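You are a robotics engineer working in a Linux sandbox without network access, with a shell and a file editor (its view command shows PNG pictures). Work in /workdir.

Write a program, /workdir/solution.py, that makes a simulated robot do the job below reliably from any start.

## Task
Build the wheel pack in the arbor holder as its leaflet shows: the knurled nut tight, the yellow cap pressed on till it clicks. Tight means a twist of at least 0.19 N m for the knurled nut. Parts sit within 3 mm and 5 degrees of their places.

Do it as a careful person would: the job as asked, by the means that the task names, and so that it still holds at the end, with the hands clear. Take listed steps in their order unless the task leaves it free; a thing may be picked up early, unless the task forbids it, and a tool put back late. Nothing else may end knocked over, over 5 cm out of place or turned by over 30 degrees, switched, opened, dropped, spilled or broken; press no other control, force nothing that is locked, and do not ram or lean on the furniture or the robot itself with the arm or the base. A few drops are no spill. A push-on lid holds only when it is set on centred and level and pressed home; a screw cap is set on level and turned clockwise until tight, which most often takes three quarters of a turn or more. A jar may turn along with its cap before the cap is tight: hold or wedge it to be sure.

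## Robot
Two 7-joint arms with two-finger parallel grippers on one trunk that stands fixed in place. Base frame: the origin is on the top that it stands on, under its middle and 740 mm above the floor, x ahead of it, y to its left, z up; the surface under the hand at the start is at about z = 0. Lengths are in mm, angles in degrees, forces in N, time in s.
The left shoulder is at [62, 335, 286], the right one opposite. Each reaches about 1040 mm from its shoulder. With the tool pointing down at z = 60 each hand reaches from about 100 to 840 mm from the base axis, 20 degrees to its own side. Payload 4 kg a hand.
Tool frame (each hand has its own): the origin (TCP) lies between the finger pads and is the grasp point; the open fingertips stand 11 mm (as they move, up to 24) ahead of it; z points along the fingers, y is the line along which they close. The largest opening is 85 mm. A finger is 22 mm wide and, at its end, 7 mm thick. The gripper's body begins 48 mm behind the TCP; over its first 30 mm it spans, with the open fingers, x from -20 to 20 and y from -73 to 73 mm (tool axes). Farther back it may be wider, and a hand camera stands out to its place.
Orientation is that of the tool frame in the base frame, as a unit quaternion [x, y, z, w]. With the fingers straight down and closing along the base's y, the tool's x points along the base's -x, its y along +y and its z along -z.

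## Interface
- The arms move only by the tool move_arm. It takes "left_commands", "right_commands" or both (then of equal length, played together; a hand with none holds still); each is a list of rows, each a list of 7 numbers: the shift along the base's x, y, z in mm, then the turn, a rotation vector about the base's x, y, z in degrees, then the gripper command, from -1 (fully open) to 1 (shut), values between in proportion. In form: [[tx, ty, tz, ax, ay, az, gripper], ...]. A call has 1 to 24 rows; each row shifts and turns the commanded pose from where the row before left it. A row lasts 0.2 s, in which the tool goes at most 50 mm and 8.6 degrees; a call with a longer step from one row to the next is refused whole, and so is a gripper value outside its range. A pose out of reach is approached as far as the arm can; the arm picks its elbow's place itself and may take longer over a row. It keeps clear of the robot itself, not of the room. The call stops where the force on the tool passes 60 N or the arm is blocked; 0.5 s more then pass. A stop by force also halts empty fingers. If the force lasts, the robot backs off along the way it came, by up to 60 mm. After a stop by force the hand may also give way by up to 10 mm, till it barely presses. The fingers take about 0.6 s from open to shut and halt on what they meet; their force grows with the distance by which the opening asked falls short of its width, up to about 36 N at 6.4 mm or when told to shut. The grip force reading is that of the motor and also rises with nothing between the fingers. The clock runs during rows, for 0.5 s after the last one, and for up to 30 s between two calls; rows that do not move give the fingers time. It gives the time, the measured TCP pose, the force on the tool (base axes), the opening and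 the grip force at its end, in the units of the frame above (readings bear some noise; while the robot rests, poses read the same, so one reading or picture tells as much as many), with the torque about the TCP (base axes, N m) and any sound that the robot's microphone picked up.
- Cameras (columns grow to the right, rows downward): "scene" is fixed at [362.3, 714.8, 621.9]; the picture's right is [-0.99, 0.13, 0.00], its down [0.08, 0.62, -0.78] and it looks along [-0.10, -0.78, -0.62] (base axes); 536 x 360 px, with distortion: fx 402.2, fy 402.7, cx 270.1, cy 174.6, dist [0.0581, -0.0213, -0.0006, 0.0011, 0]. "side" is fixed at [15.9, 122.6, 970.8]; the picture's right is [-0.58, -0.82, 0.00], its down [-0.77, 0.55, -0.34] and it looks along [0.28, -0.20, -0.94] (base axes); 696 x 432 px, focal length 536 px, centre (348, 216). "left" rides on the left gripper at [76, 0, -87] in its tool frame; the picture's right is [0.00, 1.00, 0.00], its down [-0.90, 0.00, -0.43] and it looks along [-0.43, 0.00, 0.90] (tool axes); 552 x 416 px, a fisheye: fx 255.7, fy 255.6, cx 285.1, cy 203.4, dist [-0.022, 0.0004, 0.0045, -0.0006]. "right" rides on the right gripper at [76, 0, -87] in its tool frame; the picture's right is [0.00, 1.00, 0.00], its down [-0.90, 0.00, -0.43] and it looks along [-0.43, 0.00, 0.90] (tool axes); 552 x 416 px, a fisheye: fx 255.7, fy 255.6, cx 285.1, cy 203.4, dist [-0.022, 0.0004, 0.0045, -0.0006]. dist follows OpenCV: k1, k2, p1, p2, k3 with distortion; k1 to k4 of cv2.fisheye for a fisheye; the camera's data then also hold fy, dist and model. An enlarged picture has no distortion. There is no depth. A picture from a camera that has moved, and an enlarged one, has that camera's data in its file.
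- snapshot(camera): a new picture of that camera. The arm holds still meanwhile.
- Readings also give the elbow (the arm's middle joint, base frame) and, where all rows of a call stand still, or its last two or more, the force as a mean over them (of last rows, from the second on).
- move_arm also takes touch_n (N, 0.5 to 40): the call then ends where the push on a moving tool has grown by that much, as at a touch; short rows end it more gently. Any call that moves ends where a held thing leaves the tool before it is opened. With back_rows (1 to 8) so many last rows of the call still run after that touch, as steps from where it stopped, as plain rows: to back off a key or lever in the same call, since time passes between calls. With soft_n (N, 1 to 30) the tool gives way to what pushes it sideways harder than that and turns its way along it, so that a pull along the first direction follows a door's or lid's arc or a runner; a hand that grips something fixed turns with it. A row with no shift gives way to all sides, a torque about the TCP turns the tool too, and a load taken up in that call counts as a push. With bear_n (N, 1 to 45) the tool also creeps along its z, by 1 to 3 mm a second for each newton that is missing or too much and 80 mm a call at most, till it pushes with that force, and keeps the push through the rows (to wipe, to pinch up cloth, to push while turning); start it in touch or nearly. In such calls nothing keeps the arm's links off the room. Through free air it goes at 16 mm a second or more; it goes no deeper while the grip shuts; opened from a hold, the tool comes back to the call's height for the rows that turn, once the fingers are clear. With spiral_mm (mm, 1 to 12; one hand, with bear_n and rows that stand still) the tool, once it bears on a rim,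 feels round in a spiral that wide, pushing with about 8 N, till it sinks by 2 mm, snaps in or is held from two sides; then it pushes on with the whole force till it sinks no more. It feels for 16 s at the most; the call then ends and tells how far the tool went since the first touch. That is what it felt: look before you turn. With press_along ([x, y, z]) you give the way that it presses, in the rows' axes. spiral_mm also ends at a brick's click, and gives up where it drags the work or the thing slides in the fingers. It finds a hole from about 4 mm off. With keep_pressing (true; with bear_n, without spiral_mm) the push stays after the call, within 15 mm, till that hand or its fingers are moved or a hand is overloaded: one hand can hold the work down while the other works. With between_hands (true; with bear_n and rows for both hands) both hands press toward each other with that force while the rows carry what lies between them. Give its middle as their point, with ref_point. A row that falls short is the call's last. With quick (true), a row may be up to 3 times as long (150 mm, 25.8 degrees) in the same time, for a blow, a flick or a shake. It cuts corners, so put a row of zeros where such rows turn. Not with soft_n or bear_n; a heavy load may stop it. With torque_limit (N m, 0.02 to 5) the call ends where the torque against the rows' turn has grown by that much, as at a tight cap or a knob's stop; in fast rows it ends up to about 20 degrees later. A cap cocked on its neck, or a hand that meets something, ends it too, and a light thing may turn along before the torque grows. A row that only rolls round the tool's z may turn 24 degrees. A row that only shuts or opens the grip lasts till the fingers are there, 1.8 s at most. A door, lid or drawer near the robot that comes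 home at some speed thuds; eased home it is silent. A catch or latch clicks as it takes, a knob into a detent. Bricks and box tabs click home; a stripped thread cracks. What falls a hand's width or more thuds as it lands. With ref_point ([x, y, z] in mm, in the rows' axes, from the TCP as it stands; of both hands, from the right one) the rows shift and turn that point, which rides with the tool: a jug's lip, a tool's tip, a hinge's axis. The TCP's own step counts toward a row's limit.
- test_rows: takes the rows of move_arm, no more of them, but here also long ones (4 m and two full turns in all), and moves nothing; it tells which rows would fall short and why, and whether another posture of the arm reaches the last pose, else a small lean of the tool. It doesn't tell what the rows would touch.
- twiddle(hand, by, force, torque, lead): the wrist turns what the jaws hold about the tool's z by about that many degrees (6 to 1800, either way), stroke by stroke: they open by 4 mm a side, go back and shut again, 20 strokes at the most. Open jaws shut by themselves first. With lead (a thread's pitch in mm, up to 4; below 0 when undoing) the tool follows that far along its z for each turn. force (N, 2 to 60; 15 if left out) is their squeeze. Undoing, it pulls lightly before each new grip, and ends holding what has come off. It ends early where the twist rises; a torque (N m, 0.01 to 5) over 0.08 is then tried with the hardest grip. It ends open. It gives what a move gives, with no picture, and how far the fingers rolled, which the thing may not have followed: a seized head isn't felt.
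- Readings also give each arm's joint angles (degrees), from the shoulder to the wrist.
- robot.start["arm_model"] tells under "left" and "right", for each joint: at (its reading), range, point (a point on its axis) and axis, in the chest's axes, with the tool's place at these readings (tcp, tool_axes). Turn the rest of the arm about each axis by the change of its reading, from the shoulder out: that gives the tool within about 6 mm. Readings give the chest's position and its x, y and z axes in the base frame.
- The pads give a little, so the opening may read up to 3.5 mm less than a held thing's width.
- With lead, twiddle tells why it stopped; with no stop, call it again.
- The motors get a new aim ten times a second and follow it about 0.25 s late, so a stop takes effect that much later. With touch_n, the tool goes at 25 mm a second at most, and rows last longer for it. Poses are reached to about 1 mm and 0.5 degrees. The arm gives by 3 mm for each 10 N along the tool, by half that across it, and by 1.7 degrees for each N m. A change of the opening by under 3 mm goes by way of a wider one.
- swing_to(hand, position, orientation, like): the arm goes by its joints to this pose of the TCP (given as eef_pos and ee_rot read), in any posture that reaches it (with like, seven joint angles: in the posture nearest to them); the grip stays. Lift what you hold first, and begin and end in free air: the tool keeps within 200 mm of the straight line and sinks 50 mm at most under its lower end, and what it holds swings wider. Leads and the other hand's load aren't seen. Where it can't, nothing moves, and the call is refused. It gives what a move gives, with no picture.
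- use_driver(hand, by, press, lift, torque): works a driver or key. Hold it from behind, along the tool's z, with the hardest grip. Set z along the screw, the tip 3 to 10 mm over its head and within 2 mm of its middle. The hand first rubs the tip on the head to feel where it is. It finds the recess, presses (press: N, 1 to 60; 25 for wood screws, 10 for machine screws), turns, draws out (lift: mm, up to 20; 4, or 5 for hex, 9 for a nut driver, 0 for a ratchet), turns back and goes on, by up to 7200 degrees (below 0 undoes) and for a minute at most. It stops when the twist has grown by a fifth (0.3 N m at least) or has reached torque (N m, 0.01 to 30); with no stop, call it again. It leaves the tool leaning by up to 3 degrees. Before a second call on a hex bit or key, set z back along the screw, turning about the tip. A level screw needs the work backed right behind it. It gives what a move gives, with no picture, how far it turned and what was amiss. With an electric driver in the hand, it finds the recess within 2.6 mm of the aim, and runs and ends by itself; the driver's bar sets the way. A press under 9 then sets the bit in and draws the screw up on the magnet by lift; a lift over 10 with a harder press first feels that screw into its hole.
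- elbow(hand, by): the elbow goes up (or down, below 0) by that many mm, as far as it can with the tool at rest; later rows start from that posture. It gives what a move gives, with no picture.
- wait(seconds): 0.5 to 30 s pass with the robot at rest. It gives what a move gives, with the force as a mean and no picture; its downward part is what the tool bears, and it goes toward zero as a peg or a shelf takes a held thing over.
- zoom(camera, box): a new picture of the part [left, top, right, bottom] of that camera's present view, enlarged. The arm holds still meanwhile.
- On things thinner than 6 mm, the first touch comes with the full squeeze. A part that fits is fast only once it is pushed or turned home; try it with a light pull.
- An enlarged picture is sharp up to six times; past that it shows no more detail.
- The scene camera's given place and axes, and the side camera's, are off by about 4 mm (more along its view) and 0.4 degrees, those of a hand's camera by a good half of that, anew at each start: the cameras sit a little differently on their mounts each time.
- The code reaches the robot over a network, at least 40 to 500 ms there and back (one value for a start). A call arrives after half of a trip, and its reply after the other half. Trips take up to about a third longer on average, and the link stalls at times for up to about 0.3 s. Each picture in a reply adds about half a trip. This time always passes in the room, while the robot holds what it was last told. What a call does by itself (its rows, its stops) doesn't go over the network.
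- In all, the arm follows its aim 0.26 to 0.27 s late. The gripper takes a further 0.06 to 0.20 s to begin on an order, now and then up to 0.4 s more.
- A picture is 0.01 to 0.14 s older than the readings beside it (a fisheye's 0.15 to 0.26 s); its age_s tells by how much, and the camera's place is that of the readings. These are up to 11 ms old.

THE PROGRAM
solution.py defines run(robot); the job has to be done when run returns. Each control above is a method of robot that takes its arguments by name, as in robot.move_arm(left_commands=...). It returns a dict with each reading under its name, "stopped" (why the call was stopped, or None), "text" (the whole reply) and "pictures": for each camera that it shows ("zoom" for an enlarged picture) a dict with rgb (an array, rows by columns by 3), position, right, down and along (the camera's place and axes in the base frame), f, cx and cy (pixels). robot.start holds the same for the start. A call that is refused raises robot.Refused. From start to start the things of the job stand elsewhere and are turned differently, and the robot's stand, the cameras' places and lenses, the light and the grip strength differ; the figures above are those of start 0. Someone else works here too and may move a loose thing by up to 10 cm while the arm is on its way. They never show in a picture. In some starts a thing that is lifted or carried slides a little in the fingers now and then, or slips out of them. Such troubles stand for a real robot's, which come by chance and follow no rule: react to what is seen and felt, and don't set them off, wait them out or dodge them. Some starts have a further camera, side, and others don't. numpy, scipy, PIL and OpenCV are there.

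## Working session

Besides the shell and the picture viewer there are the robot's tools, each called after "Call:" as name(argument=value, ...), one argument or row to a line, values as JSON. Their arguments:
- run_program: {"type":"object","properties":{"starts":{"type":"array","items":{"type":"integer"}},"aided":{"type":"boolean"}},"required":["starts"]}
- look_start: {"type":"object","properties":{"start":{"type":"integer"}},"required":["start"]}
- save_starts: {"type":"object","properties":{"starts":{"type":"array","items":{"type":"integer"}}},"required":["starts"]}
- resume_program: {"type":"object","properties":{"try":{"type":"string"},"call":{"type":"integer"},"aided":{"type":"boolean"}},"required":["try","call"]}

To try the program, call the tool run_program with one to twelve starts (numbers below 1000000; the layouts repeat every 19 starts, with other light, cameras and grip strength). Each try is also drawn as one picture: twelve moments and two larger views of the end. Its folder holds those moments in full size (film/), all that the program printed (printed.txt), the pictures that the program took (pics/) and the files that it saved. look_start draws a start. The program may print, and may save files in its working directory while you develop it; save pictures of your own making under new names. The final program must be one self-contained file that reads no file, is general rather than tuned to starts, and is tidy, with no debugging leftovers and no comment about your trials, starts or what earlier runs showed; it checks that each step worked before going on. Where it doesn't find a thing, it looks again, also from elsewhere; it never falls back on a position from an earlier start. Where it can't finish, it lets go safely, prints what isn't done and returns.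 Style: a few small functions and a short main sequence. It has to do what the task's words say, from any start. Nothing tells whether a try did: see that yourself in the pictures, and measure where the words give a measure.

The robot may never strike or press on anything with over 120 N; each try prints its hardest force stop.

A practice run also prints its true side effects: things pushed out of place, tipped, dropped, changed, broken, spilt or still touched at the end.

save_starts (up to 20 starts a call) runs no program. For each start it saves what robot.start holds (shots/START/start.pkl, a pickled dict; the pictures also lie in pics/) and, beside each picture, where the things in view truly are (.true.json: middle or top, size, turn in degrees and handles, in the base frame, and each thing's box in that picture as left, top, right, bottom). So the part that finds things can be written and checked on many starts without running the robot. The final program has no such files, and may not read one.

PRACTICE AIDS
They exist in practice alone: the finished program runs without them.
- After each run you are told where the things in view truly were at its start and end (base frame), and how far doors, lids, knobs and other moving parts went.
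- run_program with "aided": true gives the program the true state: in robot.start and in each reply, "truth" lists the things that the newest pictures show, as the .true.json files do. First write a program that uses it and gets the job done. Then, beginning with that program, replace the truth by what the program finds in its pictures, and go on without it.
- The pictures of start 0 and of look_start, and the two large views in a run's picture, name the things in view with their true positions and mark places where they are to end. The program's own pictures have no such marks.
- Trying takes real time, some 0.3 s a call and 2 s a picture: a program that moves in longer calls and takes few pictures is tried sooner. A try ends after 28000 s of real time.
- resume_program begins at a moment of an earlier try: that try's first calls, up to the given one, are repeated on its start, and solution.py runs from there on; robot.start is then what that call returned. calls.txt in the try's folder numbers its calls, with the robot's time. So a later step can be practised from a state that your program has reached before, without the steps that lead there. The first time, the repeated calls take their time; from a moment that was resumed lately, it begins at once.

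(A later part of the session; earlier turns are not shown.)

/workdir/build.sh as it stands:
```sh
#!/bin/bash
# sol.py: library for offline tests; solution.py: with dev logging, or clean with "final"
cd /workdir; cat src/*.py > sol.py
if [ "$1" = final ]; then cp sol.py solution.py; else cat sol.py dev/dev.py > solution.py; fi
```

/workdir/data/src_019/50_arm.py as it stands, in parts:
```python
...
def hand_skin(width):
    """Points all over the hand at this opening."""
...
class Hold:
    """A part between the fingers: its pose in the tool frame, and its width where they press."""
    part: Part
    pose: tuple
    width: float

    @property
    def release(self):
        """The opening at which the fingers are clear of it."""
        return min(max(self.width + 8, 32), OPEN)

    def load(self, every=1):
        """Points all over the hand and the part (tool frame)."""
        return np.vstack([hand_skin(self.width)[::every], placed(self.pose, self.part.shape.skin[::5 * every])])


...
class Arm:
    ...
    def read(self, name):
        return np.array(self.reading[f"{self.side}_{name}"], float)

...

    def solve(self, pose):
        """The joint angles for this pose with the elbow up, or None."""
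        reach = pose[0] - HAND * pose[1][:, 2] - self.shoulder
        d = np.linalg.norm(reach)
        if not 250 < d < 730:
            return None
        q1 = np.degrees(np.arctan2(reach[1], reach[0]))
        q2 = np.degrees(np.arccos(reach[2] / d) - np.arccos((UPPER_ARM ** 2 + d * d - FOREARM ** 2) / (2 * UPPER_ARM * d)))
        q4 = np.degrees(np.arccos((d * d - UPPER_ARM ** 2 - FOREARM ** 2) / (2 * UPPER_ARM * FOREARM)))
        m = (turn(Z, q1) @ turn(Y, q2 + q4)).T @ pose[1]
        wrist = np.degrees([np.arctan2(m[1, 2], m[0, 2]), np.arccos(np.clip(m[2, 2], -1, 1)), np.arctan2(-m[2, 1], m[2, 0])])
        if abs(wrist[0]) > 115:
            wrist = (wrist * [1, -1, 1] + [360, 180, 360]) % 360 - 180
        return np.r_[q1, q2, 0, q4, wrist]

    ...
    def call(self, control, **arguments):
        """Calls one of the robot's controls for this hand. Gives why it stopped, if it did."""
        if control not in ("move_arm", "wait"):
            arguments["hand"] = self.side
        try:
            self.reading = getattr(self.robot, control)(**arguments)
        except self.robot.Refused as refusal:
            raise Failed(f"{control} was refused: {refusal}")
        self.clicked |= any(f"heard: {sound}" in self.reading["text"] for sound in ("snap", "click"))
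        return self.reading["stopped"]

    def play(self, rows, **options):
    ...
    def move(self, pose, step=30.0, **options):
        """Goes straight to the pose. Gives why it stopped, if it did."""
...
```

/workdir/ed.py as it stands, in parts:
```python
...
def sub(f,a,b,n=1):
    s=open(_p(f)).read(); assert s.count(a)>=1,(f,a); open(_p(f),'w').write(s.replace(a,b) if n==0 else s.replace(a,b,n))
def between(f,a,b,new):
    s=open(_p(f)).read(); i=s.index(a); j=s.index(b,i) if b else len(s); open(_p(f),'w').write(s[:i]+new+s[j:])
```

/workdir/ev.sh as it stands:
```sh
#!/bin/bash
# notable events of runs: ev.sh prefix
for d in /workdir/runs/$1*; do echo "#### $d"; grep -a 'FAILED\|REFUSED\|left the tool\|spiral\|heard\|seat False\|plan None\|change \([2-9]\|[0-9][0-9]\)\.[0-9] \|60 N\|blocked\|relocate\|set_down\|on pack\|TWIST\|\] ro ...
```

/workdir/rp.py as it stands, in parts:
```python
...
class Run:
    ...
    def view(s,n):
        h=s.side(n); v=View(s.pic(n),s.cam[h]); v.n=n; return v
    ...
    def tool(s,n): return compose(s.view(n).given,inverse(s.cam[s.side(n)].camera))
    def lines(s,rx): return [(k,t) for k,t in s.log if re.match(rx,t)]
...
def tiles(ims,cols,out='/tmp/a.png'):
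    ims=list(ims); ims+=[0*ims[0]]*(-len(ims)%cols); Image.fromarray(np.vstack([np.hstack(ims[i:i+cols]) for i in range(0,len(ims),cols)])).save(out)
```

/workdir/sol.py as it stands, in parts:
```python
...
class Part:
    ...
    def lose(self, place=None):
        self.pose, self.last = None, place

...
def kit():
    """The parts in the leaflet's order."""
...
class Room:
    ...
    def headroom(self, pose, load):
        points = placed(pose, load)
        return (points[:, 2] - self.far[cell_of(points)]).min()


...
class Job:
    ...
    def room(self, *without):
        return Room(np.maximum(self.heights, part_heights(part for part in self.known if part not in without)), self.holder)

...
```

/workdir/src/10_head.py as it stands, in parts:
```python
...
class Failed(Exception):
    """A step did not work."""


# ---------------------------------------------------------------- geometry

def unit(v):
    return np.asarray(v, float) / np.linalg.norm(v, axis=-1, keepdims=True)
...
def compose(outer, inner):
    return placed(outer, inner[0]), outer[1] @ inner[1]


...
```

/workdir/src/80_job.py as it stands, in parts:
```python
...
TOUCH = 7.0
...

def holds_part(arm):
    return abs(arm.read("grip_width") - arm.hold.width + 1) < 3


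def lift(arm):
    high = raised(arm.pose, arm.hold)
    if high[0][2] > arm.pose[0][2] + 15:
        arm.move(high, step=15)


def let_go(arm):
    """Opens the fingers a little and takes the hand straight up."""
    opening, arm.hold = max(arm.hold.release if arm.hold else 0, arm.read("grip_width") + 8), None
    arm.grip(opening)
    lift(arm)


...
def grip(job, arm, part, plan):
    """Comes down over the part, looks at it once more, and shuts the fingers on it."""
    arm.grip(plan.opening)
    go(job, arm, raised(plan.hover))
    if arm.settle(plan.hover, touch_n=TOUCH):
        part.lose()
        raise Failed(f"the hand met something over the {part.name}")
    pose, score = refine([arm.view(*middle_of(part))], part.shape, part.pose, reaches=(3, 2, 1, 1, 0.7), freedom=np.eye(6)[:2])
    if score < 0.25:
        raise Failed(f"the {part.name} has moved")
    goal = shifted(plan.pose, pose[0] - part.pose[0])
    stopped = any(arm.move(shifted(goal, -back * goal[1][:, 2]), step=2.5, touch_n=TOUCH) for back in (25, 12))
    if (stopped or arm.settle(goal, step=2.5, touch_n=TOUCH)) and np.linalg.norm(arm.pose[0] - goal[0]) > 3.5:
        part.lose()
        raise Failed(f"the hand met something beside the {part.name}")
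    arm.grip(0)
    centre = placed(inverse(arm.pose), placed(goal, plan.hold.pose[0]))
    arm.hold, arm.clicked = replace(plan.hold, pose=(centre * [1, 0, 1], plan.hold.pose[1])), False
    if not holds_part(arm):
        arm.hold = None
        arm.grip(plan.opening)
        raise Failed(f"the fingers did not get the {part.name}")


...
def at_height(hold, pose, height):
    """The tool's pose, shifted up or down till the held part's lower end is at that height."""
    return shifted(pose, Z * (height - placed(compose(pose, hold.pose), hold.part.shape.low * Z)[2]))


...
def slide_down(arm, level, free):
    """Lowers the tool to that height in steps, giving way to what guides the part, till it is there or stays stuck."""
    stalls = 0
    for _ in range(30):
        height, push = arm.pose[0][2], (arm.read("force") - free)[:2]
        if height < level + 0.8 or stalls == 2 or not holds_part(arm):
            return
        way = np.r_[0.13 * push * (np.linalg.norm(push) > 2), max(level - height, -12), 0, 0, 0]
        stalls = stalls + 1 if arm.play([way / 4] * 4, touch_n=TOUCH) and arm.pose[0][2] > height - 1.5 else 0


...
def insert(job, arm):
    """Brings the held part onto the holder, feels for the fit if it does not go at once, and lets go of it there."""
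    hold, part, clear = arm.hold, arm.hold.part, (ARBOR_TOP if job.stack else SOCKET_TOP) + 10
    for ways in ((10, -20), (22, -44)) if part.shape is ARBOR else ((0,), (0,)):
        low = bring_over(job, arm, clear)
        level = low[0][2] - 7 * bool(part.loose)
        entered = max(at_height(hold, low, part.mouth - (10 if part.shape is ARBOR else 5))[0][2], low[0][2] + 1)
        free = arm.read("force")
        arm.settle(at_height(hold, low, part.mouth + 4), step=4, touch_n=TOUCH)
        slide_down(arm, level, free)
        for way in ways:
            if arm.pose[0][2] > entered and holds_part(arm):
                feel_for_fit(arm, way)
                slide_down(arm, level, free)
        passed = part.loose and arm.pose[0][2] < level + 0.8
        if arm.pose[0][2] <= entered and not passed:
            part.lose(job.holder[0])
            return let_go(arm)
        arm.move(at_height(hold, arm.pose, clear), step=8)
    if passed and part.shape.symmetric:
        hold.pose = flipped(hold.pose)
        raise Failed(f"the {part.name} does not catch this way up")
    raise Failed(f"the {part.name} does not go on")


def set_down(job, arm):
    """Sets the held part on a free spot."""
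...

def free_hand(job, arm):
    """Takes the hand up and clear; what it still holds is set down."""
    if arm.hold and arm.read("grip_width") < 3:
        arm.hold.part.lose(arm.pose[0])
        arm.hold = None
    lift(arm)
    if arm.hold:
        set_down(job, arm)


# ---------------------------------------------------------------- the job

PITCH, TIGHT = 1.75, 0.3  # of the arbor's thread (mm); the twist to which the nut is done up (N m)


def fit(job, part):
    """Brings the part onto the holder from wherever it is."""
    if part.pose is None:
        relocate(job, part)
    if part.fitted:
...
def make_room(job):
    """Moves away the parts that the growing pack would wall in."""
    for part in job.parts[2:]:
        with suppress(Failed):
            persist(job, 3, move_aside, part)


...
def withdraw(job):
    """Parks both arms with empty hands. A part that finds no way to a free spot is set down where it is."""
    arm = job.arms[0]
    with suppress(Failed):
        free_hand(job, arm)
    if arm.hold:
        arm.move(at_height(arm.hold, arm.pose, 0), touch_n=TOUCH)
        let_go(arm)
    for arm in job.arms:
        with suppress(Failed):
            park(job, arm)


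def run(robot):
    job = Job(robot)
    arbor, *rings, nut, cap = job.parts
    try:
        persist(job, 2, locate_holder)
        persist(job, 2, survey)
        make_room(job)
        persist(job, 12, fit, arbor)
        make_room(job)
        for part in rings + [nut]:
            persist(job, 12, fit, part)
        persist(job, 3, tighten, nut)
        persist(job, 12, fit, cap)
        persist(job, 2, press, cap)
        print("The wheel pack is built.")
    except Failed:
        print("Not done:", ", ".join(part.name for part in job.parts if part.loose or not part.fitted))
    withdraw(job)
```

```bash
cd /workdir && ./ev.sh 024 2>&1 | cut -c1-230 | head -220
```

```text
#### /workdir/runs/024_start57
[114 237s] hold [11.9 -0.  10.7] axis [-86.4  -0.  -50.4] score 0.45 change 2.4 [ 362.8 -179.8  269.5] tilt 0.2 yaw 84.6 TRUE [363.0, -178.0, 269.0] 0 87.0
[115 237s]     REFUSED swing_to it found no way there; nothing moved
[122 265s] TWIST cup dumped
[122 265s] relocate cup wheel [ 209.4 -330.2   40.2]
[178 375s] set_down narrow wheel
[184 395s] TWIST narrow wheel laid flat
[213 472s] measure_hold FAILED the arbor does not show clearly in the fingers
[213 472s] set_down arbor
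[225 508s] inspect FAILED the arbor is not where it was seen 0.01 0.02
[225 508s] relocate arbor [214.4  -4.4  89.6]
[524 1118s] plan None 1.2s
[535 1145s] plan None 0.8s
[550 1188s] set_down cup wheel
[620 1336s] hold [-0.3 -0.  27.9] axis [   0.5    0.  -100. ] score 0.55 change 3.4 [148.6 199.4 244.9] tilt 0.6 yaw 23.8 TRUE [148.0, 200.0, 244.0] 0 53.0
[734 1741s]     l move_ 4x[-0.3  0.1 -9.6  0.   0.   0. ]  [315.6, 40.5, 225.1] F [-1.7, -0.6, -0.6] M [0.03, -0.06, 0.01] w 18.7  STOP stopped in row 4 (left hand): the 
#### /workdir/runs/024_start58
[117 310s] TWIST cup dumped
[117 310s] relocate cup wheel [ 445.5 -302.3   46.9]
[171 440s]     l move_ 6x[ 0.  0. 20.  0.  0.  0.]  [255.0, -135.2, 64.4] F [-0.9, 0.2, 0.1] M [0.03, 0.03, -0.02] w 0.1  STOP stopped in row 6 (left hand): the held thin
[174 445s] measure_hold FAILED the narrow wheel slipped out
[174 445s] relocate narrow wheel [ 253.8 -134.7  260.9]
[459 1119s] plan None 0.5s
[466 1137s] plan None 0.9s
[486 1190s] set_down cup wheel
[500 1234s] inspect FAILED the cup wheel is not where it was seen 0.22 0.04
[500 1234s] relocate cup wheel [ 445.5 -315.5   37.1]
[713 1868s]     l move_ 19x[  0.   0. -18.   0.   0.   0.]  [366.1, -10.2, 236.6] F [-2.3, 3.6, 17.4] M [0.13, 0.11, -0.04] w 0.0   ['heard: snap']
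#### /workdir/runs/024_start59
[102 231s] grip FAILED the cup wheel has moved
[347 791s]     r move_ 6x[ 0.  0. 20.  0.  0.  0.]  [241.4, 113.6, 61.6] F [0.7, -0.8, 0.3] M [0.02, -0.02, 0.01] w 0.0  STOP stopped in row 6 (right hand): the held thin
[350 796s] measure_hold FAILED the red spacer slipped out
[350 796s] relocate red spacer [243.2 114.2 270. ]
[570 1402s] plan None 0.2s
[577 1421s] plan None 0.2s
[596 1466s] set_down yellow cap
[635 1559s]     l move_ 4x[-0.2  0.3 -5.4  0.   0.   0. ]  [346.3, -16.0, 205.7] F [0.6, 1.2, -1.2] M [0.02, 0.1, 0.05] w 18.3  STOP stopped in row 4 (left hand): the for
#### /workdir/runs/024_start60
[91 210s]     REFUSED swing_to it found no way there; nothing moved
[111 265s] TWIST drop arbor [254.2 137.5  68.3]
[116 273s] measure_hold FAILED the arbor slipped out
[116 273s] set_down arbor
[181 445s] TWIST drop blue spacer [249.3 -40.8 248.9]
[182 447s]     l move_ 5x[0. 0. 0. 0. 0. 0.]  [240.6, -41.0, 271.9] F [0.1, 0.5, 0.0] M [0.0, 0.03, -0.01] w 45.2   ['heard: thud']
[185 451s] measure_hold FAILED the blue spacer slipped out
[185 451s] relocate blue spacer [240.6 -41.  271.9]
[291 683s] TWIST drop wide wheel [315.  -59.7 158.7]
[330 775s] TWIST drop black spacer [315.6 -60.8 188.5]
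[338 787s] measure_hold FAILED the black spacer slipped out
[338 787s] bring_over FAILED the black spacer slipped out
[339 789s] set_down black spacer
[350 815s] inspect FAILED the black spacer is not where it was seen 0.16 0.03
[350 815s] relocate black spacer [417.6 -99.  167.4]
[471 1042s] on pack False None 59s
[471 1042s] relocate FAILED the black spacer was not found
[471 1042s] relocate black spacer None
[536 1183s] on pack False None 47s
[536 1183s] relocate FAILED the black spacer was not found
[536 1183s] relocate black spacer None
[632 1363s] inspect FAILED the black spacer is not where it was seen 0.36 0.33
[632 1363s] relocate black spacer [319.9 474.2  15. ]
[715 1524s] on pack False None 43s
[715 1524s] relocate FAILED the black spacer was not found
[715 1524s] relocate black spacer None
[808 1704s] on pack False None 46s
[808 1704s] relocate FAILED the black spacer was not found
[808 1704s] relocate black spacer None
[866 1795s] plan None 4.1s
[866 1795s] plan None 4.0s
[874 1842s] inspect FAILED the black spacer is not where it was seen 0.23 0.13
[874 1842s] relocate black spacer [ 342.9 -100.6   15.8]
[986 2012s] plan None 4.7s
[986 2012s] plan None 4.6s
[996 2062s] inspect FAILED the black spacer is not where it was seen 0.21 0.18
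[996 2062s] relocate black spacer [348.7 -70.3  14.7]
[1003 2076s] seat False 0.03 0.01 [-2.8 -1.  -5. ] [311.9 -60.3  98. ] tilt 0.0 yaw 0.2 TRUE [418.0, -99.0, 81.0] 0 59.0
[1011 2093s] on pack False None 34s
[1094 2266s] on pack False None 70s
[1094 2266s] relocate FAILED the black spacer was not found
[1094 2266s] relocate black spacer None
[1180 2394s] plan None 5.1s
[1180 2394s] plan None 5.1s
[1191 2452s] inspect FAILED the black spacer is not where it was seen 0.03 0.12
[1191 2452s] relocate black spacer [410.3 301.    9.5]
[1275 2619s] on pack False None 55s
[1275 2619s] relocate FAILED the black spacer was not found
#### /workdir/runs/024_start61
[119 268s] TWIST drop arbor [365.6 -10.4  85.2]
[125 275s] measure_hold FAILED the arbor slipped out
[125 275s] bring_over FAILED the arbor slipped out
[126 277s] set_down arbor
[197 441s] TWIST drop blue spacer [366.1 -10.2 177.3]
[198 443s]     l move_ 5x[0. 0. 0. 0. 0. 0.]  [371.8, -12.7, 197.2] F [-0.2, -0.6, 0.4] M [0.01, -0.01, -0.01] w 46.5   ['heard: thud']
[203 449s] measure_hold FAILED the blue spacer slipped out
[203 449s] bring_over FAILED the blue spacer slipped out
[204 450s] set_down blue spacer
[215 478s] inspect FAILED the blue spacer is not where it was seen 0.24 0.00
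[215 478s] relocate blue spacer [467.9  58.7 155.2]
[335 669s] on pack False None 48s
[335 669s] relocate FAILED the blue spacer was not found
[335 669s] relocate blue spacer None
[400 795s] on pack False None 43s
[400 795s] relocate FAILED the blue spacer was not found
[400 795s] relocate blue spacer None
[492 956s] on pack False None 53s
[492 956s] relocate FAILED the blue spacer was not found
[492 956s] relocate blue spacer None
[557 1081s] on pack False None 44s
[557 1081s] relocate FAILED the blue spacer was not found
[557 1081s] relocate blue spacer None
[650 1240s] on pack False None 49s
[650 1240s] relocate FAILED the blue spacer was not found
[650 1240s] relocate blue spacer None
[714 1368s] on pack False None 48s
[714 1368s] relocate FAILED the blue spacer was not found
[714 1368s] relocate blue spacer None
[807 1530s] on pack False None 43s
[807 1530s] relocate FAILED the blue spacer was not found
[807 1530s] relocate blue spacer None
[872 1659s] on pack False None 46s
[872 1659s] relocate FAILED the blue spacer was not found
[872 1659s] relocate blue spacer None
[964 1820s] on pack False None 58s
[964 1820s] relocate FAILED the blue spacer was not found
[964 1820s] relocate blue spacer None
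[1029 1949s] on pack False None 62s
[1029 1949s] relocate FAILED the blue spacer was not found
#### /workdir/runs/024_start62
[107 249s]     r move_ 9x[  0.    0.  129.8   0.    0.    0. ]  [214.3, 132.8, 291.3] F [-0.7, -0.1, -0.6] M [-0.01, 0.0, 0.0] w 0.0  STOP stopped in row 9 (right hand): 
[109 250s] measure_hold FAILED the arbor slipped out
[109 250s] relocate arbor [214.3 132.7 290.8]
[163 370s] hold [ -1.4   0.  129.8] axis [   1.    0. -100.] score 0.56 change 6.2 [215.2 136.1 229.3] tilt 0.3 yaw 31.3 TRUE [215.0, 135.0, 230.0] 0 29.0
[205 477s] TWIST drop blue spacer [492.2 166.8 248. ]
[206 479s]     l move_ 5x[0. 0. 0. 0. 0. 0.]  [489.3, 157.1, 269.7] F [1.2, -0.1, 0.4] M [0.02, -0.01, -0.01] w 46.1   ['heard: thud']
[211 485s] measure_hold FAILED the blue spacer slipped out
[211 485s] bring_over FAILED the blue spacer slipped out
[212 487s] relocate blue spacer [360.6  81.5 245.8]
[219 504s] seat False 0.08 0.00 [ 0.1 -0.9 -1.6] [364.9  89.1  69.9] tilt 0.0 yaw 0.0 TRUE [528.0, 160.0, 17.0] 127 85.0
[226 518s] on pack False None 18s
[275 608s] hold [-7.5  0.  28.3] axis [ 69.2  -0.  -72.2] score 0.76 change 4.0 [528.5 161.  250. ] tilt 48.9 yaw 4.9 TRUE [528.0, 161.0, 250.0] 130 84.0
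[318 706s] TWIST drop wide wheel [ 240.6 -137.1   49.3]
[323 714s] measure_hold FAILED the wide wheel slipped out
[323 714s] relocate wide wheel [ 247.  -135.1  259.4]
[414 905s]     l move_ 15x[  0.    0.  219.7   0.    0.    0. ]  [285.4, 386.4, 139.7] F [0.2, -0.1, 0.2] M [-0.01, -0.02, 0.05] w 0.0  STOP stopped in row 7 (left hand):
[416 906s] measure_hold FAILED the black spacer slipped out
[417 909s] relocate black spacer [285.2 386.3 139.3]
[466 1014s]     r move_ 15x[  0.    0.  219.9   0.    0.    0. ]  [293.1, 381.8, 147.7] F [0.2, 0.3, 1.1] M [-0.05, 0.0, 0.02] w 0.0  STOP stopped in row 8 (right hand): 
[468 1015s] measure_hold FAILED the black spacer slipped out
[469 1018s] relocate black spacer [293.1 381.6 146.2]
[499 1058s] plan None 5.0s
[519 1136s] TWIST drop black spacer [348.5 393.4 255.8]
[520 1138s]     l move_ 5x[0. 0. 0. 0. 0. 0.]  [334.6, 396.4, 277.2] F [0.1, 0.0, -0.4] M [-0.01, -0.02, 0.01] w 46.3   ['heard: thud']
[526 1150s] measure_hold FAILED the black spacer slipped out
[526 1150s] bring_over FAILED the black spacer slipped out
[527 1152s] relocate black spacer [349.4  74.7 242.1]
[536 1171s] seat False 0.03 0.00 [ 0.1 -0.5  3.8] [364.9  89.5 106.8] tilt 0.0 yaw 0.0 TRUE [318.0, 400.0, 12.0] 0 4.0
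[543 1185s] on pack False None 26s
[727 1520s] TWIST drop narrow wheel [365.1  89.4 156.8]
[758 1602s] TWIST drop red spacer [216.5 245.8 249.5]
[759 1604s]     r move_ 5x[0. 0. 0. 0. 0. 0.]  [215.9, 246.9, 270.3] F [0.8, 0.0, -0.8] M [0.0, 0.0, -0.01] w 45.8   ['heard: thud']
[762 1607s] measure_hold FAILED the red spacer slipped out
[762 1607s] relocate red spacer [215.9 246.9 270.3]
[850 1809s] TWIST drop cup wheel [365.3  90.7 254. ]
[855 1816s] measure_hold FAILED the cup wheel slipped out
[855 1816s] bring_over FAILED the cup wheel slipped out
[855 1816s] relocate cup wheel [364.8  88.8 250.7]
[890 1899s] TWIST drop brass bush [364.1  89.5 191.3]
[896 1906s] measure_hold FAILED the brass bush slipped out
[896 1906s] bring_over FAILED the brass bush slipped out
[897 1908s] set_down brass bush
[910 1939s] inspect FAILED the brass bush is not where it was seen 0.00 0.17
[910 1939s] relocate brass bush [196.1 116.4 167. ]
[994 2092s] on pack False None 60s
[994 2092s] relocate FAILED the brass bush was not found
[994 2092s] relocate brass bush None
[1088 2251s] on pack False None 66s
[1088 2251s] relocate FAILED the brass bush was not found
[1088 2251s] relocate brass bush None
[1151 2377s] on pack False None 59s
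[1151 2377s] relocate FAILED the brass bush was not found
[1151 2377s] relocate brass bush None
[1241 2520s] on pack False None 29s
[1241 2520s] relocate FAILED the brass bush was not found
[1241 2520s] relocate brass bush None
[1306 2648s] on pack False None 38s
[1306 2648s] relocate FAILED the brass bush was not found
[1306 2648s] relocate brass bush None
[1398 2806s] on pack False None 42s
[1398 2806s] relocate FAILED the brass bush was not found
[1398 2806s] relocate brass bush None
[1460 2924s] on pack False None 65s
[1460 2924s] relocate FAILED the brass bush was not found
[1460 2924s] relocate brass bush None
[1554 3084s] on pack False None 47s
[1554 3084s] relocate FAILED the brass bush was not found
[1554 3084s] relocate brass bush None
[1617 3209s] on pack False None 60s
[1617 3209s] relocate FAILED the brass bush was not found
[1617 3209s] relocate brass bush None
[1707 3356s] on pack False None 27s
[1707 3356s] relocate FAILED the brass bush was not found
#### /workdir/runs/024_start63
[85 166s] plan None 28.4s
[95 227s] plan None 20.5s
[109 276s] set_down arbor
[110 279s] TWIST drop arbor [313.9 110.9 203.9]
[111 281s]     r move_ 5x[0. 0. 0. 0. 0. 0.]  [313.6, 108.8, 219.1] F [0.4, -0.7, -0.4] M [0.01, -0.01, -0.03] w 62.8   ['heard: thud']
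[126 327s] inspect FAILED the arbor is not where it was seen 0.02 0.00
[126 327s] relocate arbor [190.4 185.8  25.4]
[223 556s] TWIST drop blue spacer [238.2  80.2 254.1]
[224 558s]     r move_ 5x[0. 0. 0. 0. 0. 0.]  [236.8, 80.1, 275.5] F [-2.4, 0.5, -0.2] M [0.03, 0.01, -0.02] w 46.0   ['heard: thud']
[229 567s] measure_hold FAILED the blue spacer slipped out
[229 567s] bring_over FAILED the blue spacer slipped out
[230 568s] relocate blue spacer [ 369.8 -115.1  243.3]
[237 587s] seat False 0.10 0.00 [-0.4  0.2 -2.2] [ 364.2 -109.5   69.3] tilt 0.0 yaw 0.2 TRUE [236.0, 79.0, 16.0] 90 89.0
[244 603s] on pack False None 20s
[339 817s] TWIST drop wide wheel [ 289.8 -333.4   49.2]
[344 826s] measure_hold FAILED the wide wheel slipped out
[344 826s] relocate wide wheel [ 293.3 -329.5  259.6]
[447 1060s] TWIST drop black spacer [ 365.4 -109.8  188.2]
```

```bash
cd /workdir && python3 - <<'E'
from ed import sub, between
sub('src/10_head.py','''    """A step did not work."""
''','''    """A step did not work."""


class Refused(Failed):
    """The robot did not take a call."""
''')
sub('src/50_arm.py','''    def solve(self, pose):''','''    @property
    def slipped(self):
        """Whether the fingers stand at another width than that of the part which they should hold."""
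        return self.hold is not None and abs(self.read("grip_width") + 1 - self.hold.width) > 3

    def solve(self, pose):''')
sub('src/50_arm.py','''            raise Failed(f"{control} was refused: {refusal}")
''','''            raise Refused(f"{control} was refused: {refusal}")
''')
sub('src/50_arm.py','''        return self.reading["stopped"]
''','''        if self.slipped:
            raise Failed(f"the {self.hold.part.name} slipped")
        return self.reading["stopped"]
''')
sub('src/50_arm.py','''        except Failed:
            return False''','''        except Refused:
            return False''')
sub('src/80_job.py','''def holds_part(arm):
    return abs(arm.read("grip_width") - arm.hold.width + 1) < 3


''','')
sub('src/80_job.py','''    if not holds_part(arm):
        arm.hold = None
''','''    if arm.slipped:
        arm.hold = None
''')
sub('src/80_job.py','''    if not holds_part(arm):
        raise Failed(f"the {hold.part.name} slipped out")
''','')
sub('src/80_job.py',' or stalls == 2 or not holds_part(arm):',' or stalls == 2:')
sub('src/80_job.py',' > entered and holds_part(arm):',' > entered:')
between('src/80_job.py','def free_hand(job, arm):','# ---------------------------------------------------------------- the job','''def free_hand(job, arm):
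    """Takes the hand up and clear; what it still holds is set down.

    After a slip the fingers may have caught the part anew; but down among the things, they may have shut on another.
    """
    width = arm.read("grip_width")
    if arm.slipped and width > 3 and job.room().headroom(arm.pose, hand_skin(0)) > 0:
        arm.hold.width = width + 1
    elif arm.slipped:
        arm.hold.part.lose(compose(arm.pose, arm.hold.pose)[0])
        arm.hold = None
        if width > 3:
            let_go(arm)
    lift(arm)
    if arm.hold:
        set_down(job, arm)


''')
sub('src/80_job.py','''        arm.move(at_height(arm.hold, arm.pose, 0), touch_n=TOUCH)
        let_go(arm)''','''        with suppress(Failed):
            arm.move(at_height(arm.hold, arm.pose, 0), touch_n=TOUCH)
        let_go(arm)''')
E
cat ed.py; grep -n "holds_part" src/* dev/*; sed -n '/def free_hand/,/^PITCH/p' src/80_job.py
grep -n "" runs/024_start57/log.txt | sed -n '/^[0-9]*:\[19[0-9] /,/^[0-9]*:\[226 /p' | cut -c1-220
```

```text
def _p(f): return f if '/' in f else '/workdir/src/'+f
def sub(f,a,b,n=1):
    s=open(_p(f)).read(); assert s.count(a)>=1,(f,a); open(_p(f),'w').write(s.replace(a,b) if n==0 else s.replace(a,b,n))
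def between(f,a,b,new):
    s=open(_p(f)).read(); i=s.index(a); j=s.index(b,i) if b else len(s); open(_p(f),'w').write(s[:i]+new+s[j:])
def free_hand(job, arm):
    """Takes the hand up and clear; what it still holds is set down.

    After a slip the fingers may have caught the part anew; but down among the things, they may have shut on another.
    """
    width = arm.read("grip_width")
    if arm.slipped and width > 3 and job.room().headroom(arm.pose, hand_skin(0)) > 0:
        arm.hold.width = width + 1
    elif arm.slipped:
        arm.hold.part.lose(compose(arm.pose, arm.hold.pose)[0])
        arm.hold = None
        if width > 3:
            let_go(arm)
    lift(arm)
    if arm.hold:
        set_down(job, arm)


# ---------------------------------------------------------------- the job

PITCH, TIGHT = 1.75, 0.3  # of the arbor's thread (mm); the twist to which the nut is done up (N m)
135:[192 424s]     r swing   [270.3, 153.6, 277.7] F [0.3, 0.3, 0.2] M [0.0, 0.0, 0.01] w 85.3 [66 30 -1 72  0 77 12]  
136:[193 430s]     r swing   [153.9, 166.0, 286.8] F [0.0, 0.7, 0.3] M [0.0, -0.02, 0.01] w 85.3 [ 88  23   0  84  16  68 106]  
137:[195 431s] inspect arbor 0.59 0.59 [287.2 214.8  23.2] tilt 90.9 yaw 1.7 TRUE [287.0, 215.0, 23.0] 91 0.0
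138:[195 431s] plan arbor left cost 9.6 lean -75 tcp [22.2 -8.1 40.3] open 31.8 z [-23. -27. -93.] x [  7. -96.  27.] 3.3s
139:[196 436s]     l move_ 3x[0. 0. 0. 0. 0. 0.]  [430.5, 329.9, 869.5] F [-0.2, 0.0, -0.1] M [0.01, 0.0, -0.01] w 31.5   
140:[197 440s]     r swing   [464.8, 6.0, 575.8] F [-0.3, 0.2, 0.0] M [0.03, -0.02, 0.0] w 85.3 [47  4  3 67  8 69 53]  
141:[198 443s]     r swing   [430.0, -329.9, 869.7] F [0.6, 1.0, -0.1] M [0.01, 0.03, 0.02] w 85.3 [  1 -15   1  50   0  70   0]  
142:[199 448s]     l swing   [302.7, 210.4, 268.6] F [0.7, 1.0, -0.2] M [0.01, 0.01, 0.02] w 31.5 [  8   5   2 113 -18  75  89]  
143:[200 456s]     l move_ 7x[  -0.3    0.1 -185.    -0.2    0.3    0. ]  [303.9, 210.6, 86.2] F [0.8, 0.7, -0.1] M [0.02, 0.0, -0.02] w 31.5   
144:[201 457s]     l move_ 1x[-1.5 -0.1 -2.6  0.3 -0.1 -0. ]  [303.2, 210.1, 82.5] F [0.1, 0.2, 0.6] M [-0.01, -0.03, 0.0] w 31.5   
145:[202 458s]     l move_ 1x[-0.8  0.4  1.1  0.1 -0.4 -0. ]  [301.4, 210.5, 83.0] F [0.0, -0.1, -1.3] M [-0.01, -0.02, 0.02] w 31.5   
146:[205 461s]     l move_ 6x[ -1.5  -4.3 -13.4  -0.2   0.3   0. ]  [299.2, 205.4, 68.7] F [-0.2, -0.3, 0.0] M [-0.03, 0.03, 0.0] w 31.5   
147:[206 463s]     l move_ 5x[ -2.4  -2.6 -11.2   0.2   0.    0.1]  [295.6, 205.0, 57.6] F [-0.1, -0.6, 0.5] M [-0.05, -0.03, 0.04] w 31.5   
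148:[207 464s]     l move_ 6x[ -1.6  -5.5 -11.3  -0.2   0.1   0. ]  [294.7, 198.2, 46.2] F [0.1, -0.1, 0.2] M [0.0, 0.01, -0.01] w 31.5   
149:[208 465s]     l move_ 1x[-0.7  1.3  0.1  0.1 -0.1 -0.1]  [294.1, 199.8, 46.1] F [0.1, -0.1, 0.7] M [-0.01, -0.01, 0.0] w 31.5   
150:[209 467s]     l move_ 3x[0. 0. 0. 0. 0. 0.]  [293.4, 199.7, 46.2] F [-2.3, -0.1, 1.0] M [-0.02, 0.07, 0.03] w 19.6   
151:[209 467s] gripped hover score 0.67 shift [ 0.9 -0.   0. ]
152:[210 468s]     l move_ 6x[ 0.  0. 20.  0.  0.  0.]  [294.2, 200.0, 64.8] F [-0.1, -1.8, -5.4] M [0.0, -0.02, 0.0] w 19.6   
153:[211 471s]     l move_ 9x[  0.   0. 131.   0.   0.   0.]  [292.9, 200.6, 199.8] F [-0.2, -0.6, -6.9] M [0.02, -0.04, -0.02] w 19.6   
154:[213 472s] measure_hold FAILED the arbor does not show clearly in the fingers
155:[213 472s] pick FAILED the arbor does not show clearly in the fingers
156:[213 472s] fit FAILED the arbor does not show clearly in the fingers
157:[213 472s] set_down arbor
158:[214 479s]     l swing   [259.5, 112.4, 184.0] F [0.4, -0.9, -6.3] M [-0.06, -0.08, 0.01] w 19.6 [ 46  17  -2 113   1  63 -19]  
159:[215 485s]     l swing   [177.1, -27.8, 190.9] F [-0.4, -0.6, -6.8] M [0.02, 0.02, 0.01] w 19.3 [  89   24    1  104   21   64 -128]  
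160:[216 489s]     l move_ 5x[  -0.3    0.3 -136.1   -0.1    0.     0.2]  [177.3, -26.0, 108.0] F [-0.3, 0.6, -6.5] M [-0.03, 0.07, 0.02] w 19.3  STOP stopped in row 4 (left hand): the force on the tool changed by as muc
161:[217 491s]     l move_ 3x[0. 0. 0. 0. 0. 0.]  [176.8, -25.6, 107.9] F [-0.3, -0.7, 0.2] M [0.01, 0.01, 0.03] w 31.9   
162:[218 494s]     l move_ 11x[  0.    0.  154.6   0.    0.    0. ]  [175.0, -27.1, 263.0] F [0.4, 0.0, 0.8] M [-0.01, 0.0, 0.02] w 32.2   
163:[218 494s] ===== fit arbor real 1080s mem 322
164:[218 494s] plan arbor left cost 3.5 lean -75 tcp [12.9 -7.5 38. ] open 31.8 z [ 24.  33. -91.] x [83. 43. 37.] 1.9s
165:[219 497s]     l move_ 3x[0. 0. 0. 0. 0. 0.]  [175.1, -27.1, 262.5] F [-0.2, 0.0, -0.3] M [-0.01, 0.0, 0.0] w 85.3   
166:[220 500s]     l swing   [183.7, 63.9, 287.1] F [0.0, 0.4, 0.2] M [0.0, -0.02, -0.01] w 85.3 [  54   -8    1  120  -14   58 -127]  
167:[223 507s]     l swing   [240.9, -94.9, 287.1] F [-0.5, -0.7, 1.1] M [-0.01, -0.01, -0.05] w 85.3 [ 62  33  -1  67  -5  95 -23]  
168:[225 508s] inspect FAILED the arbor is not where it was seen 0.01 0.02
169:[225 508s] pick FAILED the arbor is not where it was seen
170:[225 508s] fit FAILED the arbor is not where it was seen
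171:[225 508s] ===== fit arbor real 1099s mem 322
172:[225 508s] relocate arbor [214.4  -4.4  89.6]
173:[226 512s]     l swing   [430.5, 130.6, 299.9] F [-0.1, -0.2, 0.2] M [0.05, -0.01, 0.02] w 85.3 [ 41   3   2 110  21  48 -51]  
```

```bash
cd /workdir && cat rp.py; cat t32.py; grep -n "" runs/024_start64/log.txt | sed -n '/^[0-9]*:\[16[0-9] /,/^[0-9]*:\[200 /p' | cut -c1-220
```

```text
# offline access to a run's zoom pictures: Run(dir).view(call), .tool(call), .lines(regex)
import types,re,glob,json,pickle,os,numpy as np,cv2
from PIL import Image
from sol import *
import sol
from dat import draw
np.set_printoptions(suppress=True,precision=1,linewidth=220)
def arr(s): return np.array([float(x) for x in re.findall(r'-?\d+\.?\d*',s)])
class Run:
    def __init__(s,d):
        s.d=d=glob.glob(f'/workdir/runs/{d}*')[0]; s.name=os.path.basename(d)
        calls=[int(l.split()[0]) for l in open(d+'/calls.txt') if l.split()[-1]=='zoom']
        fs=sorted(glob.glob(d+'/pics/*zoom.png'),key=lambda f:int(os.path.basename(f).split('_')[0]))
        s.log=[(int(m[1]),m[2]) for m in (re.match(r'\[(\d+) \d+s\] (.*)',l) for l in open(d+'/log.txt',errors='ignore')) if m]
        for k,t in s.log:
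            if 'REFUSED' in t: calls=[c+(c>=k) for c in calls]
        s.file=dict(zip(calls[-len(fs):],fs)) if len(fs)<=len(calls) else None
        s.lens=pickle.load(open(d+'/lens.pkl','rb')); s.white={k:white_of(v) for k,v in s.lens.items()}
        sts=sorted(glob.glob(d+'/state_*.pkl'),key=lambda f:int(f.split('_')[-1][:-4])); s.states={int(f.split('_')[-1][:-4]):f for f in sts}
        st=pickle.load(open(sts[0],'rb')); s.arm={a['side']:a for a in st['arms']}; s.holder=st['holder']; s.cam={}
        moves={k:t for k,t in s.log if t.startswith('    ') and t[4] in 'lr'}; ks=np.array(sorted(moves)); D={'left':[],'right':[]}
        for c in sorted(s.file)[:200]:
            t=moves[ks[ks<c].max()]; eef=arr(re.search(r'\[([-\d.]+, [-\d.]+, [-\d.]+)\] F',t)[1]); h='left' if t[4]=='l' else 'right'
            cam=camera_of(json.load(open(s.file[c][:-3]+'json'))); D[h].append(cam[0]-eef-cam[1]@s.arm[h]['camera'][1].T@CAMERA)
        for h,a in s.arm.items(): s.cam[h]=types.SimpleNamespace(white=s.white[h],mount=a['mount'],offset=np.mean(D[h],0),camera=(CAMERA,a['camera'][1]))
    def side(s,n):
        l=[t for k,t in s.log if k<=n and t.startswith('    ') and t[4] in 'lr'][-1]; return 'left' if l[4]=='l' else 'right'
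    def pic(s,n):
        f=s.file[n]; p=json.load(open(f[:-3]+'json')); p['rgb']=np.array(Image.open(f).convert('RGB')); return p
    def view(s,n):
        h=s.side(n); v=View(s.pic(n),s.cam[h]); v.n=n; return v
    def before(s,n,k): return [s.view(c) for c in sorted(c for c in s.file if c<=n)[-k:]]
    def tool(s,n): return compose(s.view(n).given,inverse(s.cam[s.side(n)].camera))
    def lines(s,rx): return [(k,t) for k,t in s.log if re.match(rx,t)]
    def state(s,n): return pickle.load(open(s.states[max(k for k in s.states if k<=n)],'rb'))
    def survey(s,n):
        # the overview pictures that precede call n
        cs=sorted(c for c in s.file if c<=n); out=[]
        for c in cs[::-1]:
            if json.load(open(s.file[c][:-3]+'json'))['f']>600 or (out and any(c<=k<out[-1] and not t.startswith('    ') for k,t in s.log)): break
            out.append(c)
        return [s.view(c) for c in out[::-1]]
def true_of(t):
    m=re.search(r'TRUE \[(.*?)\] (\d+) ([\d.]+)',t); return (arr(m[1]),float(m[2]),float(m[3])) if m else None
def tiles(ims,cols,out='/tmp/a.png'):
    ims=list(ims); ims+=[0*ims[0]]*(-len(ims)%cols); Image.fromarray(np.vstack([np.hstack(ims[i:i+cols]) for i in range(0,len(ims),cols)])).save(out)
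# measure_hold offline: believed = truth + noise (+ simulated slide)
from rp import *
import sys,time
K={p.name:p for p in kit()}
cases=[]
for r in ('018_start19','018_start21','018_start25','018_start32'):
    R=Run(r); name=None
    for k,t in R.log:
        if t.startswith('plan ') and 'cost' in t: name=' '.join(t.split(' cost')[0][5:].split()[:-1]); lean=float(re.search(r'lean (-?\d+)',t)[1])
        if t.startswith('hold ') and k in R.file:
            T=true_of(t); tl=R.tool(k); c=placed(inverse(tl),T[0]); l=lean
            if r=='018_start21' and k in (116,122,128,134): l=7.5
            if r=='018_start25' and k==110: continue
            ax=np.array([np.sin(np.radians(l)),0,-np.cos(np.radians(l))])
            if name=='arbor': c=c-56*ax
            c[1]=0
            cases.append((r,k,name,R.view(k),tl,(c,frame(ax,Y))))
def seen_in_hand(view, shape, hand, believed):
    pads, sight = hand[1][:, 1], frame(believed[0] - view.camera[0]).T
    grip = placed(hand, 12 * Z) if shape is ARBOR else believed[0]
    across, tilting = np.c_[sight[:2], np.zeros((2, 3))], np.r_[0, 0, 0, pads][None]
    def change(pose):
        slide = placed(pose, (grip - believed[0]) @ believed[1]) - grip
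        return np.hypot(np.linalg.norm(slide[:2]), max(slide[2], -slide[2] * 0.4)) + 0.3 * angle(pose[1][:, 2], believed[1][:, 2])
    def fit(pose, freedom):
        return refine([view], shape, pose, (2, 1.5, 1, 1, 0.7, 0.5, 0.5), freedom)
    def worth(fit):
        return fit[1] - PEN * change(fit[0])
    turns = [turn(pads, tilt) for tilt in range(-30, 31, 3 if shape is ARBOR else 5)]
    poses = [(grip + by @ (believed[0] - grip) - drop * Z, by @ believed[1]) for by in turns for drop in (0, 5, 10, 15)]
    free = np.vstack([across, tilting])
    slid = max((fit(pose, free) for pose in search([view], shape, poses, around(6, 1) @ sight, blur=0.7, keep=8)), key=worth)[0]
    ray = unit(slid[0] - view.camera[0])
    slid = max((fit(shifted(slid, depth * ray), free) for depth in np.arange(-9, 9.1, 1.5)), key=worth)
    still = fit(believed, free if shape is ARBOR else across)
    pose, score = slid if worth(slid) > worth(still) + MAR else still
    return pose, score, change(pose), still[1], slid[1]
PEN,MAR=float(sys.argv[1]),float(sys.argv[2])
rng=np.random.default_rng(0); E={}
for r,k,name,v,tl,true in cases:
    o=f'{r[-2:]} {k} {name[:6]:6s}'; tp=compose(tl,true); sh=K[name].shape; t0=time.time()
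    for kind,slide,side,tilt in (('still',0,0,0),('down4',4,0,0),('down9',9,0,0),('tilt8',3,0,8),('side4',0,4,0)):
        pads=tl[1][:,1]; grip=placed(tl,12*Z) if name=='arbor' else tp[0]; by=turn(pads,tilt*rng.choice([-1,1]))
        n=tl[1]@(rng.normal(size=3)*[.6,0,.4]); h=unit(np.cross(pads,Z))*side*rng.choice([-1,1])
        b=(grip+by@(tp[0]-grip)+slide*Z+n+h,by@tp[1])
        p,s,c,s0,s1=seen_in_hand(v,sh,tl,b)
        e=placed(p,sh.low*Z)-placed(tp,sh.low*Z); a=angle(p[1][:,2],tp[1][:,2])
        E.setdefault(kind,[]).append((np.linalg.norm(e[:2]),abs(e[2]),a))
        o+=f' | {s0*100:.0f}/{s1*100:.0f} c{c:.1f} e{np.linalg.norm(e[:2]):.1f},{e[2]:.1f},{a:.0f}'+('*' if np.linalg.norm(e[:2])>2.3 or a>5 else ' ')
    if len(sys.argv)>3: print(o,f'{(time.time()-t0)/5:.1f}s',flush=True)
for k,e in E.items(): e=np.array(e); print(k,np.round(np.median(e,0),2),np.round(np.percentile(e,90,0),2),e.max(0),(e[:,0]>2.3).sum(),len(e))
114:[160 365s]     r move_ 3x[0. 0. 0. 0. 0. 0.]  [430.5, -329.6, 870.1] F [0.4, 0.3, 0.2] M [-0.01, 0.01, 0.0] w 85.3   
115:[161 368s]     l swing   [520.2, 310.6, 587.5] F [-0.2, -0.6, 0.3] M [-0.02, 0.02, -0.01] w 85.2 [  3 -11   0  84   2  56  -4]  
116:[162 370s]     l swing   [430.3, 329.6, 869.8] F [-0.2, 0.6, 0.5] M [-0.01, 0.01, 0.0] w 85.2 [  0 -15   0  50   0  70   0]  
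117:[163 373s]     r swing   [353.7, 143.9, 285.6] F [-0.1, 0.6, 0.7] M [0.0, -0.01, 0.03] w 85.3 [ 56  16  -1 100  -1  33   3]  
118:[166 378s]     r swing   [451.3, 108.8, 287.1] F [-0.1, 0.2, 0.0] M [0.0, -0.03, 0.01] w 85.3 [ 38  24   1  89 -29  47  58]  
119:[168 379s] inspect arbor 0.66 0.66 [502.2 401.7  17.9] tilt 97.1 yaw 84.2 TRUE [503.0, 401.0, 17.0] 97 49.0
120:[168 379s] plan arbor left cost 32.9 lean -75 tcp [20.7  0.  97.5] open 26.8 z [ 16. -40. -90.] x [-18. -91.  37.] 5.0s
121:[168 379s] plan arbor right cost 14.6 lean 140 tcp [ -6.9  12.  -10.5] open 60 z [-10.  70. -70.] x [32. 69. 65.] 6.7s
122:[169 395s]     r move_ 3x[0. 0. 0. 0. 0. 0.]  [451.4, 108.6, 286.9] F [0.6, 0.0, -0.4] M [0.02, 0.01, -0.02] w 60.0   
123:[170 397s]     r swing   [501.9, 309.9, 269.0] F [-1.4, 0.0, -0.5] M [-0.01, 0.0, 0.04] w 60.0 [ 40  51  -4  51 -41  57  48]  
124:[171 406s]     r move_ 7x[   0.1   -0.7 -201.6    0.2    0.    -0.1]  [501.3, 308.6, 68.3] F [0.4, -0.3, -0.6] M [-0.03, 0.01, 0.01] w 60.0   
125:[172 407s]     r move_ 1x[ 0.7  0.6 -0.9 -0.2 -0.3  0.1]  [501.7, 309.7, 67.5] F [-0.5, 1.0, -0.5] M [-0.01, 0.0, 0.02] w 60.0   
126:[175 410s]     r move_ 6x[ -0.6   9.8 -10.4   0.1   0.1  -0.1]  [501.9, 318.8, 56.6] F [1.4, 0.0, 0.8] M [-0.01, 0.03, 0.03] w 60.0   
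127:[176 412s]     r move_ 6x[-2.1  9.7 -8.9  0.1  0.1 -0.1]  [500.0, 328.1, 47.5] F [0.1, -0.1, -0.5] M [-0.04, 0.03, -0.06] w 60.0   
128:[177 413s]     r move_ 5x[-1.4  8.8 -8.2 -0.6  0.  -0. ]  [498.2, 337.8, 39.5] F [0.4, -0.3, 0.1] M [-0.01, 0.03, -0.02] w 60.0   
129:[178 415s]     r move_ 3x[0. 0. 0. 0. 0. 0.]  [498.5, 337.7, 39.8] F [0.0, -1.5, -0.3] M [-0.03, -0.03, 0.0] w 47.7   
130:[178 415s] gripped hover score 0.63 shift [ 0.6 -0.5  0. ]
131:[179 417s]     r move_ 6x[ 0.  0. 20.  0.  0.  0.]  [498.7, 338.2, 59.4] F [-0.6, 0.1, -4.7] M [-0.16, 0.02, 0.07] w 47.7   
132:[180 419s]     r move_ 9x[  0.    0.  129.2   0.    0.    0. ]  [497.7, 337.9, 189.8] F [-1.3, -0.2, -6.3] M [-0.16, -0.01, 0.03] w 47.7   
133:[182 420s] measure_hold FAILED the arbor does not show clearly in the fingers
134:[182 420s] pick FAILED the arbor does not show clearly in the fingers
135:[182 420s] fit FAILED the arbor does not show clearly in the fingers
136:[182 420s] set_down arbor
137:[182 420s] route 4 0.2s
138:[183 422s]     r swing   [408.0, 337.4, 259.0] F [0.2, -0.1, -6.0] M [-0.19, -0.02, -0.01] w 47.7 [ 50  44   0  66 -46  47  50]  
139:[184 428s]     r swing   [158.0, 60.2, 219.7] F [-0.1, -0.6, -4.9] M [-0.04, -0.18, 0.02] w 47.7 [ 48  35  -5  90 -30  84 139]  
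140:[185 430s]     r swing   [197.9, 180.1, 188.0] F [-0.3, -0.6, -6.0] M [-0.03, -0.18, 0.02] w 47.7 [ 53  52  -5  62 -31  92 129]  
141:[186 436s]     r move_ 5x[   0.1   -0.1 -136.1    0.1    0.    -0.1]  [198.3, 181.2, 53.5] F [-0.5, 0.1, -3.8] M [-0.1, 0.19, 0.16] w 47.3   
142:[187 439s]     r move_ 10x[ -0.3  -1.2 -13.6  -0.    0.1   0.3]  [197.8, 179.7, 41.1] F [0.0, -1.2, 0.3] M [0.01, 0.02, 0.03] w 47.3   
143:[188 439s]     r move_ 1x[ 0.2  0.3 -1.2  0.  -0.2 -0.3]  [197.8, 179.8, 41.1] F [-0.2, -0.4, 3.9] M [-0.04, 0.14, 0.09] w 47.3   
144:[189 440s]     r move_ 1x[ 0.2  0.2 -1.2  0.1 -0.1  0.1]  [197.9, 179.7, 41.1] F [-2.2, -2.3, 5.5] M [-0.03, 0.05, -0.01] w 47.3   
145:[190 442s]     r move_ 3x[0. 0. 0. 0. 0. 0.]  [198.0, 179.4, 41.1] F [-0.4, 0.0, -0.8] M [0.0, 0.02, -0.02] w 55.5   
146:[191 446s]     r move_ 15x[  0.    0.  220.7   0.    0.    0. ]  [198.6, 179.7, 257.3] F [0.1, -0.4, -0.5] M [-0.01, 0.02, 0.01] w 55.5   
147:[191 446s] ===== fit arbor real 1051s mem 329
148:[191 446s] plan arbor right cost 5.0 lean 90 tcp [-7.7 13.4 26. ] open 31.8 z [ 12.   0. -99.] x [-99.  -0. -12.] 2.0s
149:[192 450s]     r move_ 3x[0. 0. 0. 0. 0. 0.]  [198.8, 179.7, 257.1] F [0.8, 0.3, 0.0] M [0.0, 0.02, -0.01] w 85.4   
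150:[193 455s]     r swing   [236.7, 178.4, 264.4] F [0.8, 0.9, 0.2] M [0.0, 0.0, 0.02] w 85.4 [ 55  45  -4  54 -22  97  32]  
151:[194 460s]     r swing   [278.4, 180.1, 287.5] F [0.1, 0.3, 0.7] M [0.0, -0.01, 0.02] w 85.4 [ 59  42   1  51 -14  95 -59]  
152:[197 467s]     r swing   [159.3, 38.4, 287.3] F [-0.1, 0.3, 1.6] M [0.02, 0.0, -0.01] w 85.4 [  71    2    3  110  -11   54 -142]  
153:[199 468s] inspect arbor 0.53 0.53 [133.5 178.8  17.8] tilt 96.8 yaw 4.9 TRUE [134.0, 179.0, 17.0] 97 80.0
154:[199 468s] plan arbor right cost 4.7 lean 90 tcp [-7.7 13.4 26. ] open 31.8 z [ 12.   4. -99.] x [-99.  -1. -12.] 2.0s
155:[200 472s]     r move_ 3x[0. 0. 0. 0. 0. 0.]  [159.6, 38.3, 287.1] F [-1.2, -0.1, 0.1] M [0.01, -0.02, 0.02] w 32.3   
```

```bash
cd /workdir && ./build.sh && cat > t48.py <<'E'
from rp import *
K={p.name:p for p in kit()}
ims=[]
for r,k in (('024_start57',213),('024_start64',182)):
    R=Run(r); v=R.view(k); tl=R.tool(k)
    t=[t for kk,t in R.lines('plan arbor') if kk<=k][-1]; print(t)
    ims.append((255*(np.clip(v.rgb,0,255)/255)**0.7).astype(np.uint8))
tiles(ims,2)
E
python3 t48.py; ls runs/024_start57 | head -30; ls runs/024_start57/film
```

```text
plan arbor left cost 9.6 lean -75 tcp [22.2 -8.1 40.3] open 31.8 z [-23. -27. -93.] x [  7. -96.  27.] 3.3s
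plan arbor right cost 14.6 lean 140 tcp [ -6.9  12.  -10.5] open 60 z [-10.  70. -70.] x [32. 69. 65.] 6.7s
calls.txt
film
film.png
fit_001.jpg
fit_002.jpg
fit_003.jpg
fit_004.jpg
fit_005.jpg
fit_006.jpg
fit_007.jpg
fit_008.jpg
fit_009.jpg
fit_010.jpg
fit_011.jpg
fit_012.jpg
fit_013.jpg
fit_014.jpg
fit_015.jpg
fit_016.jpg
fit_017.jpg
fit_018.jpg
fit_019.jpg
fit_020.jpg
fit_021.jpg
fit_022.jpg
fit_023.jpg
fit_024.jpg
fit_025.jpg
fit_026.jpg
fit_027.jpg
00_0s.png
01_52s.png
02_95s.png
03_180s.png
04_265s.png
05_387s.png
06_557s.png
07_766s.png
08_997s.png
09_1241s.png
10_1513s.png
11_1786s.png
```

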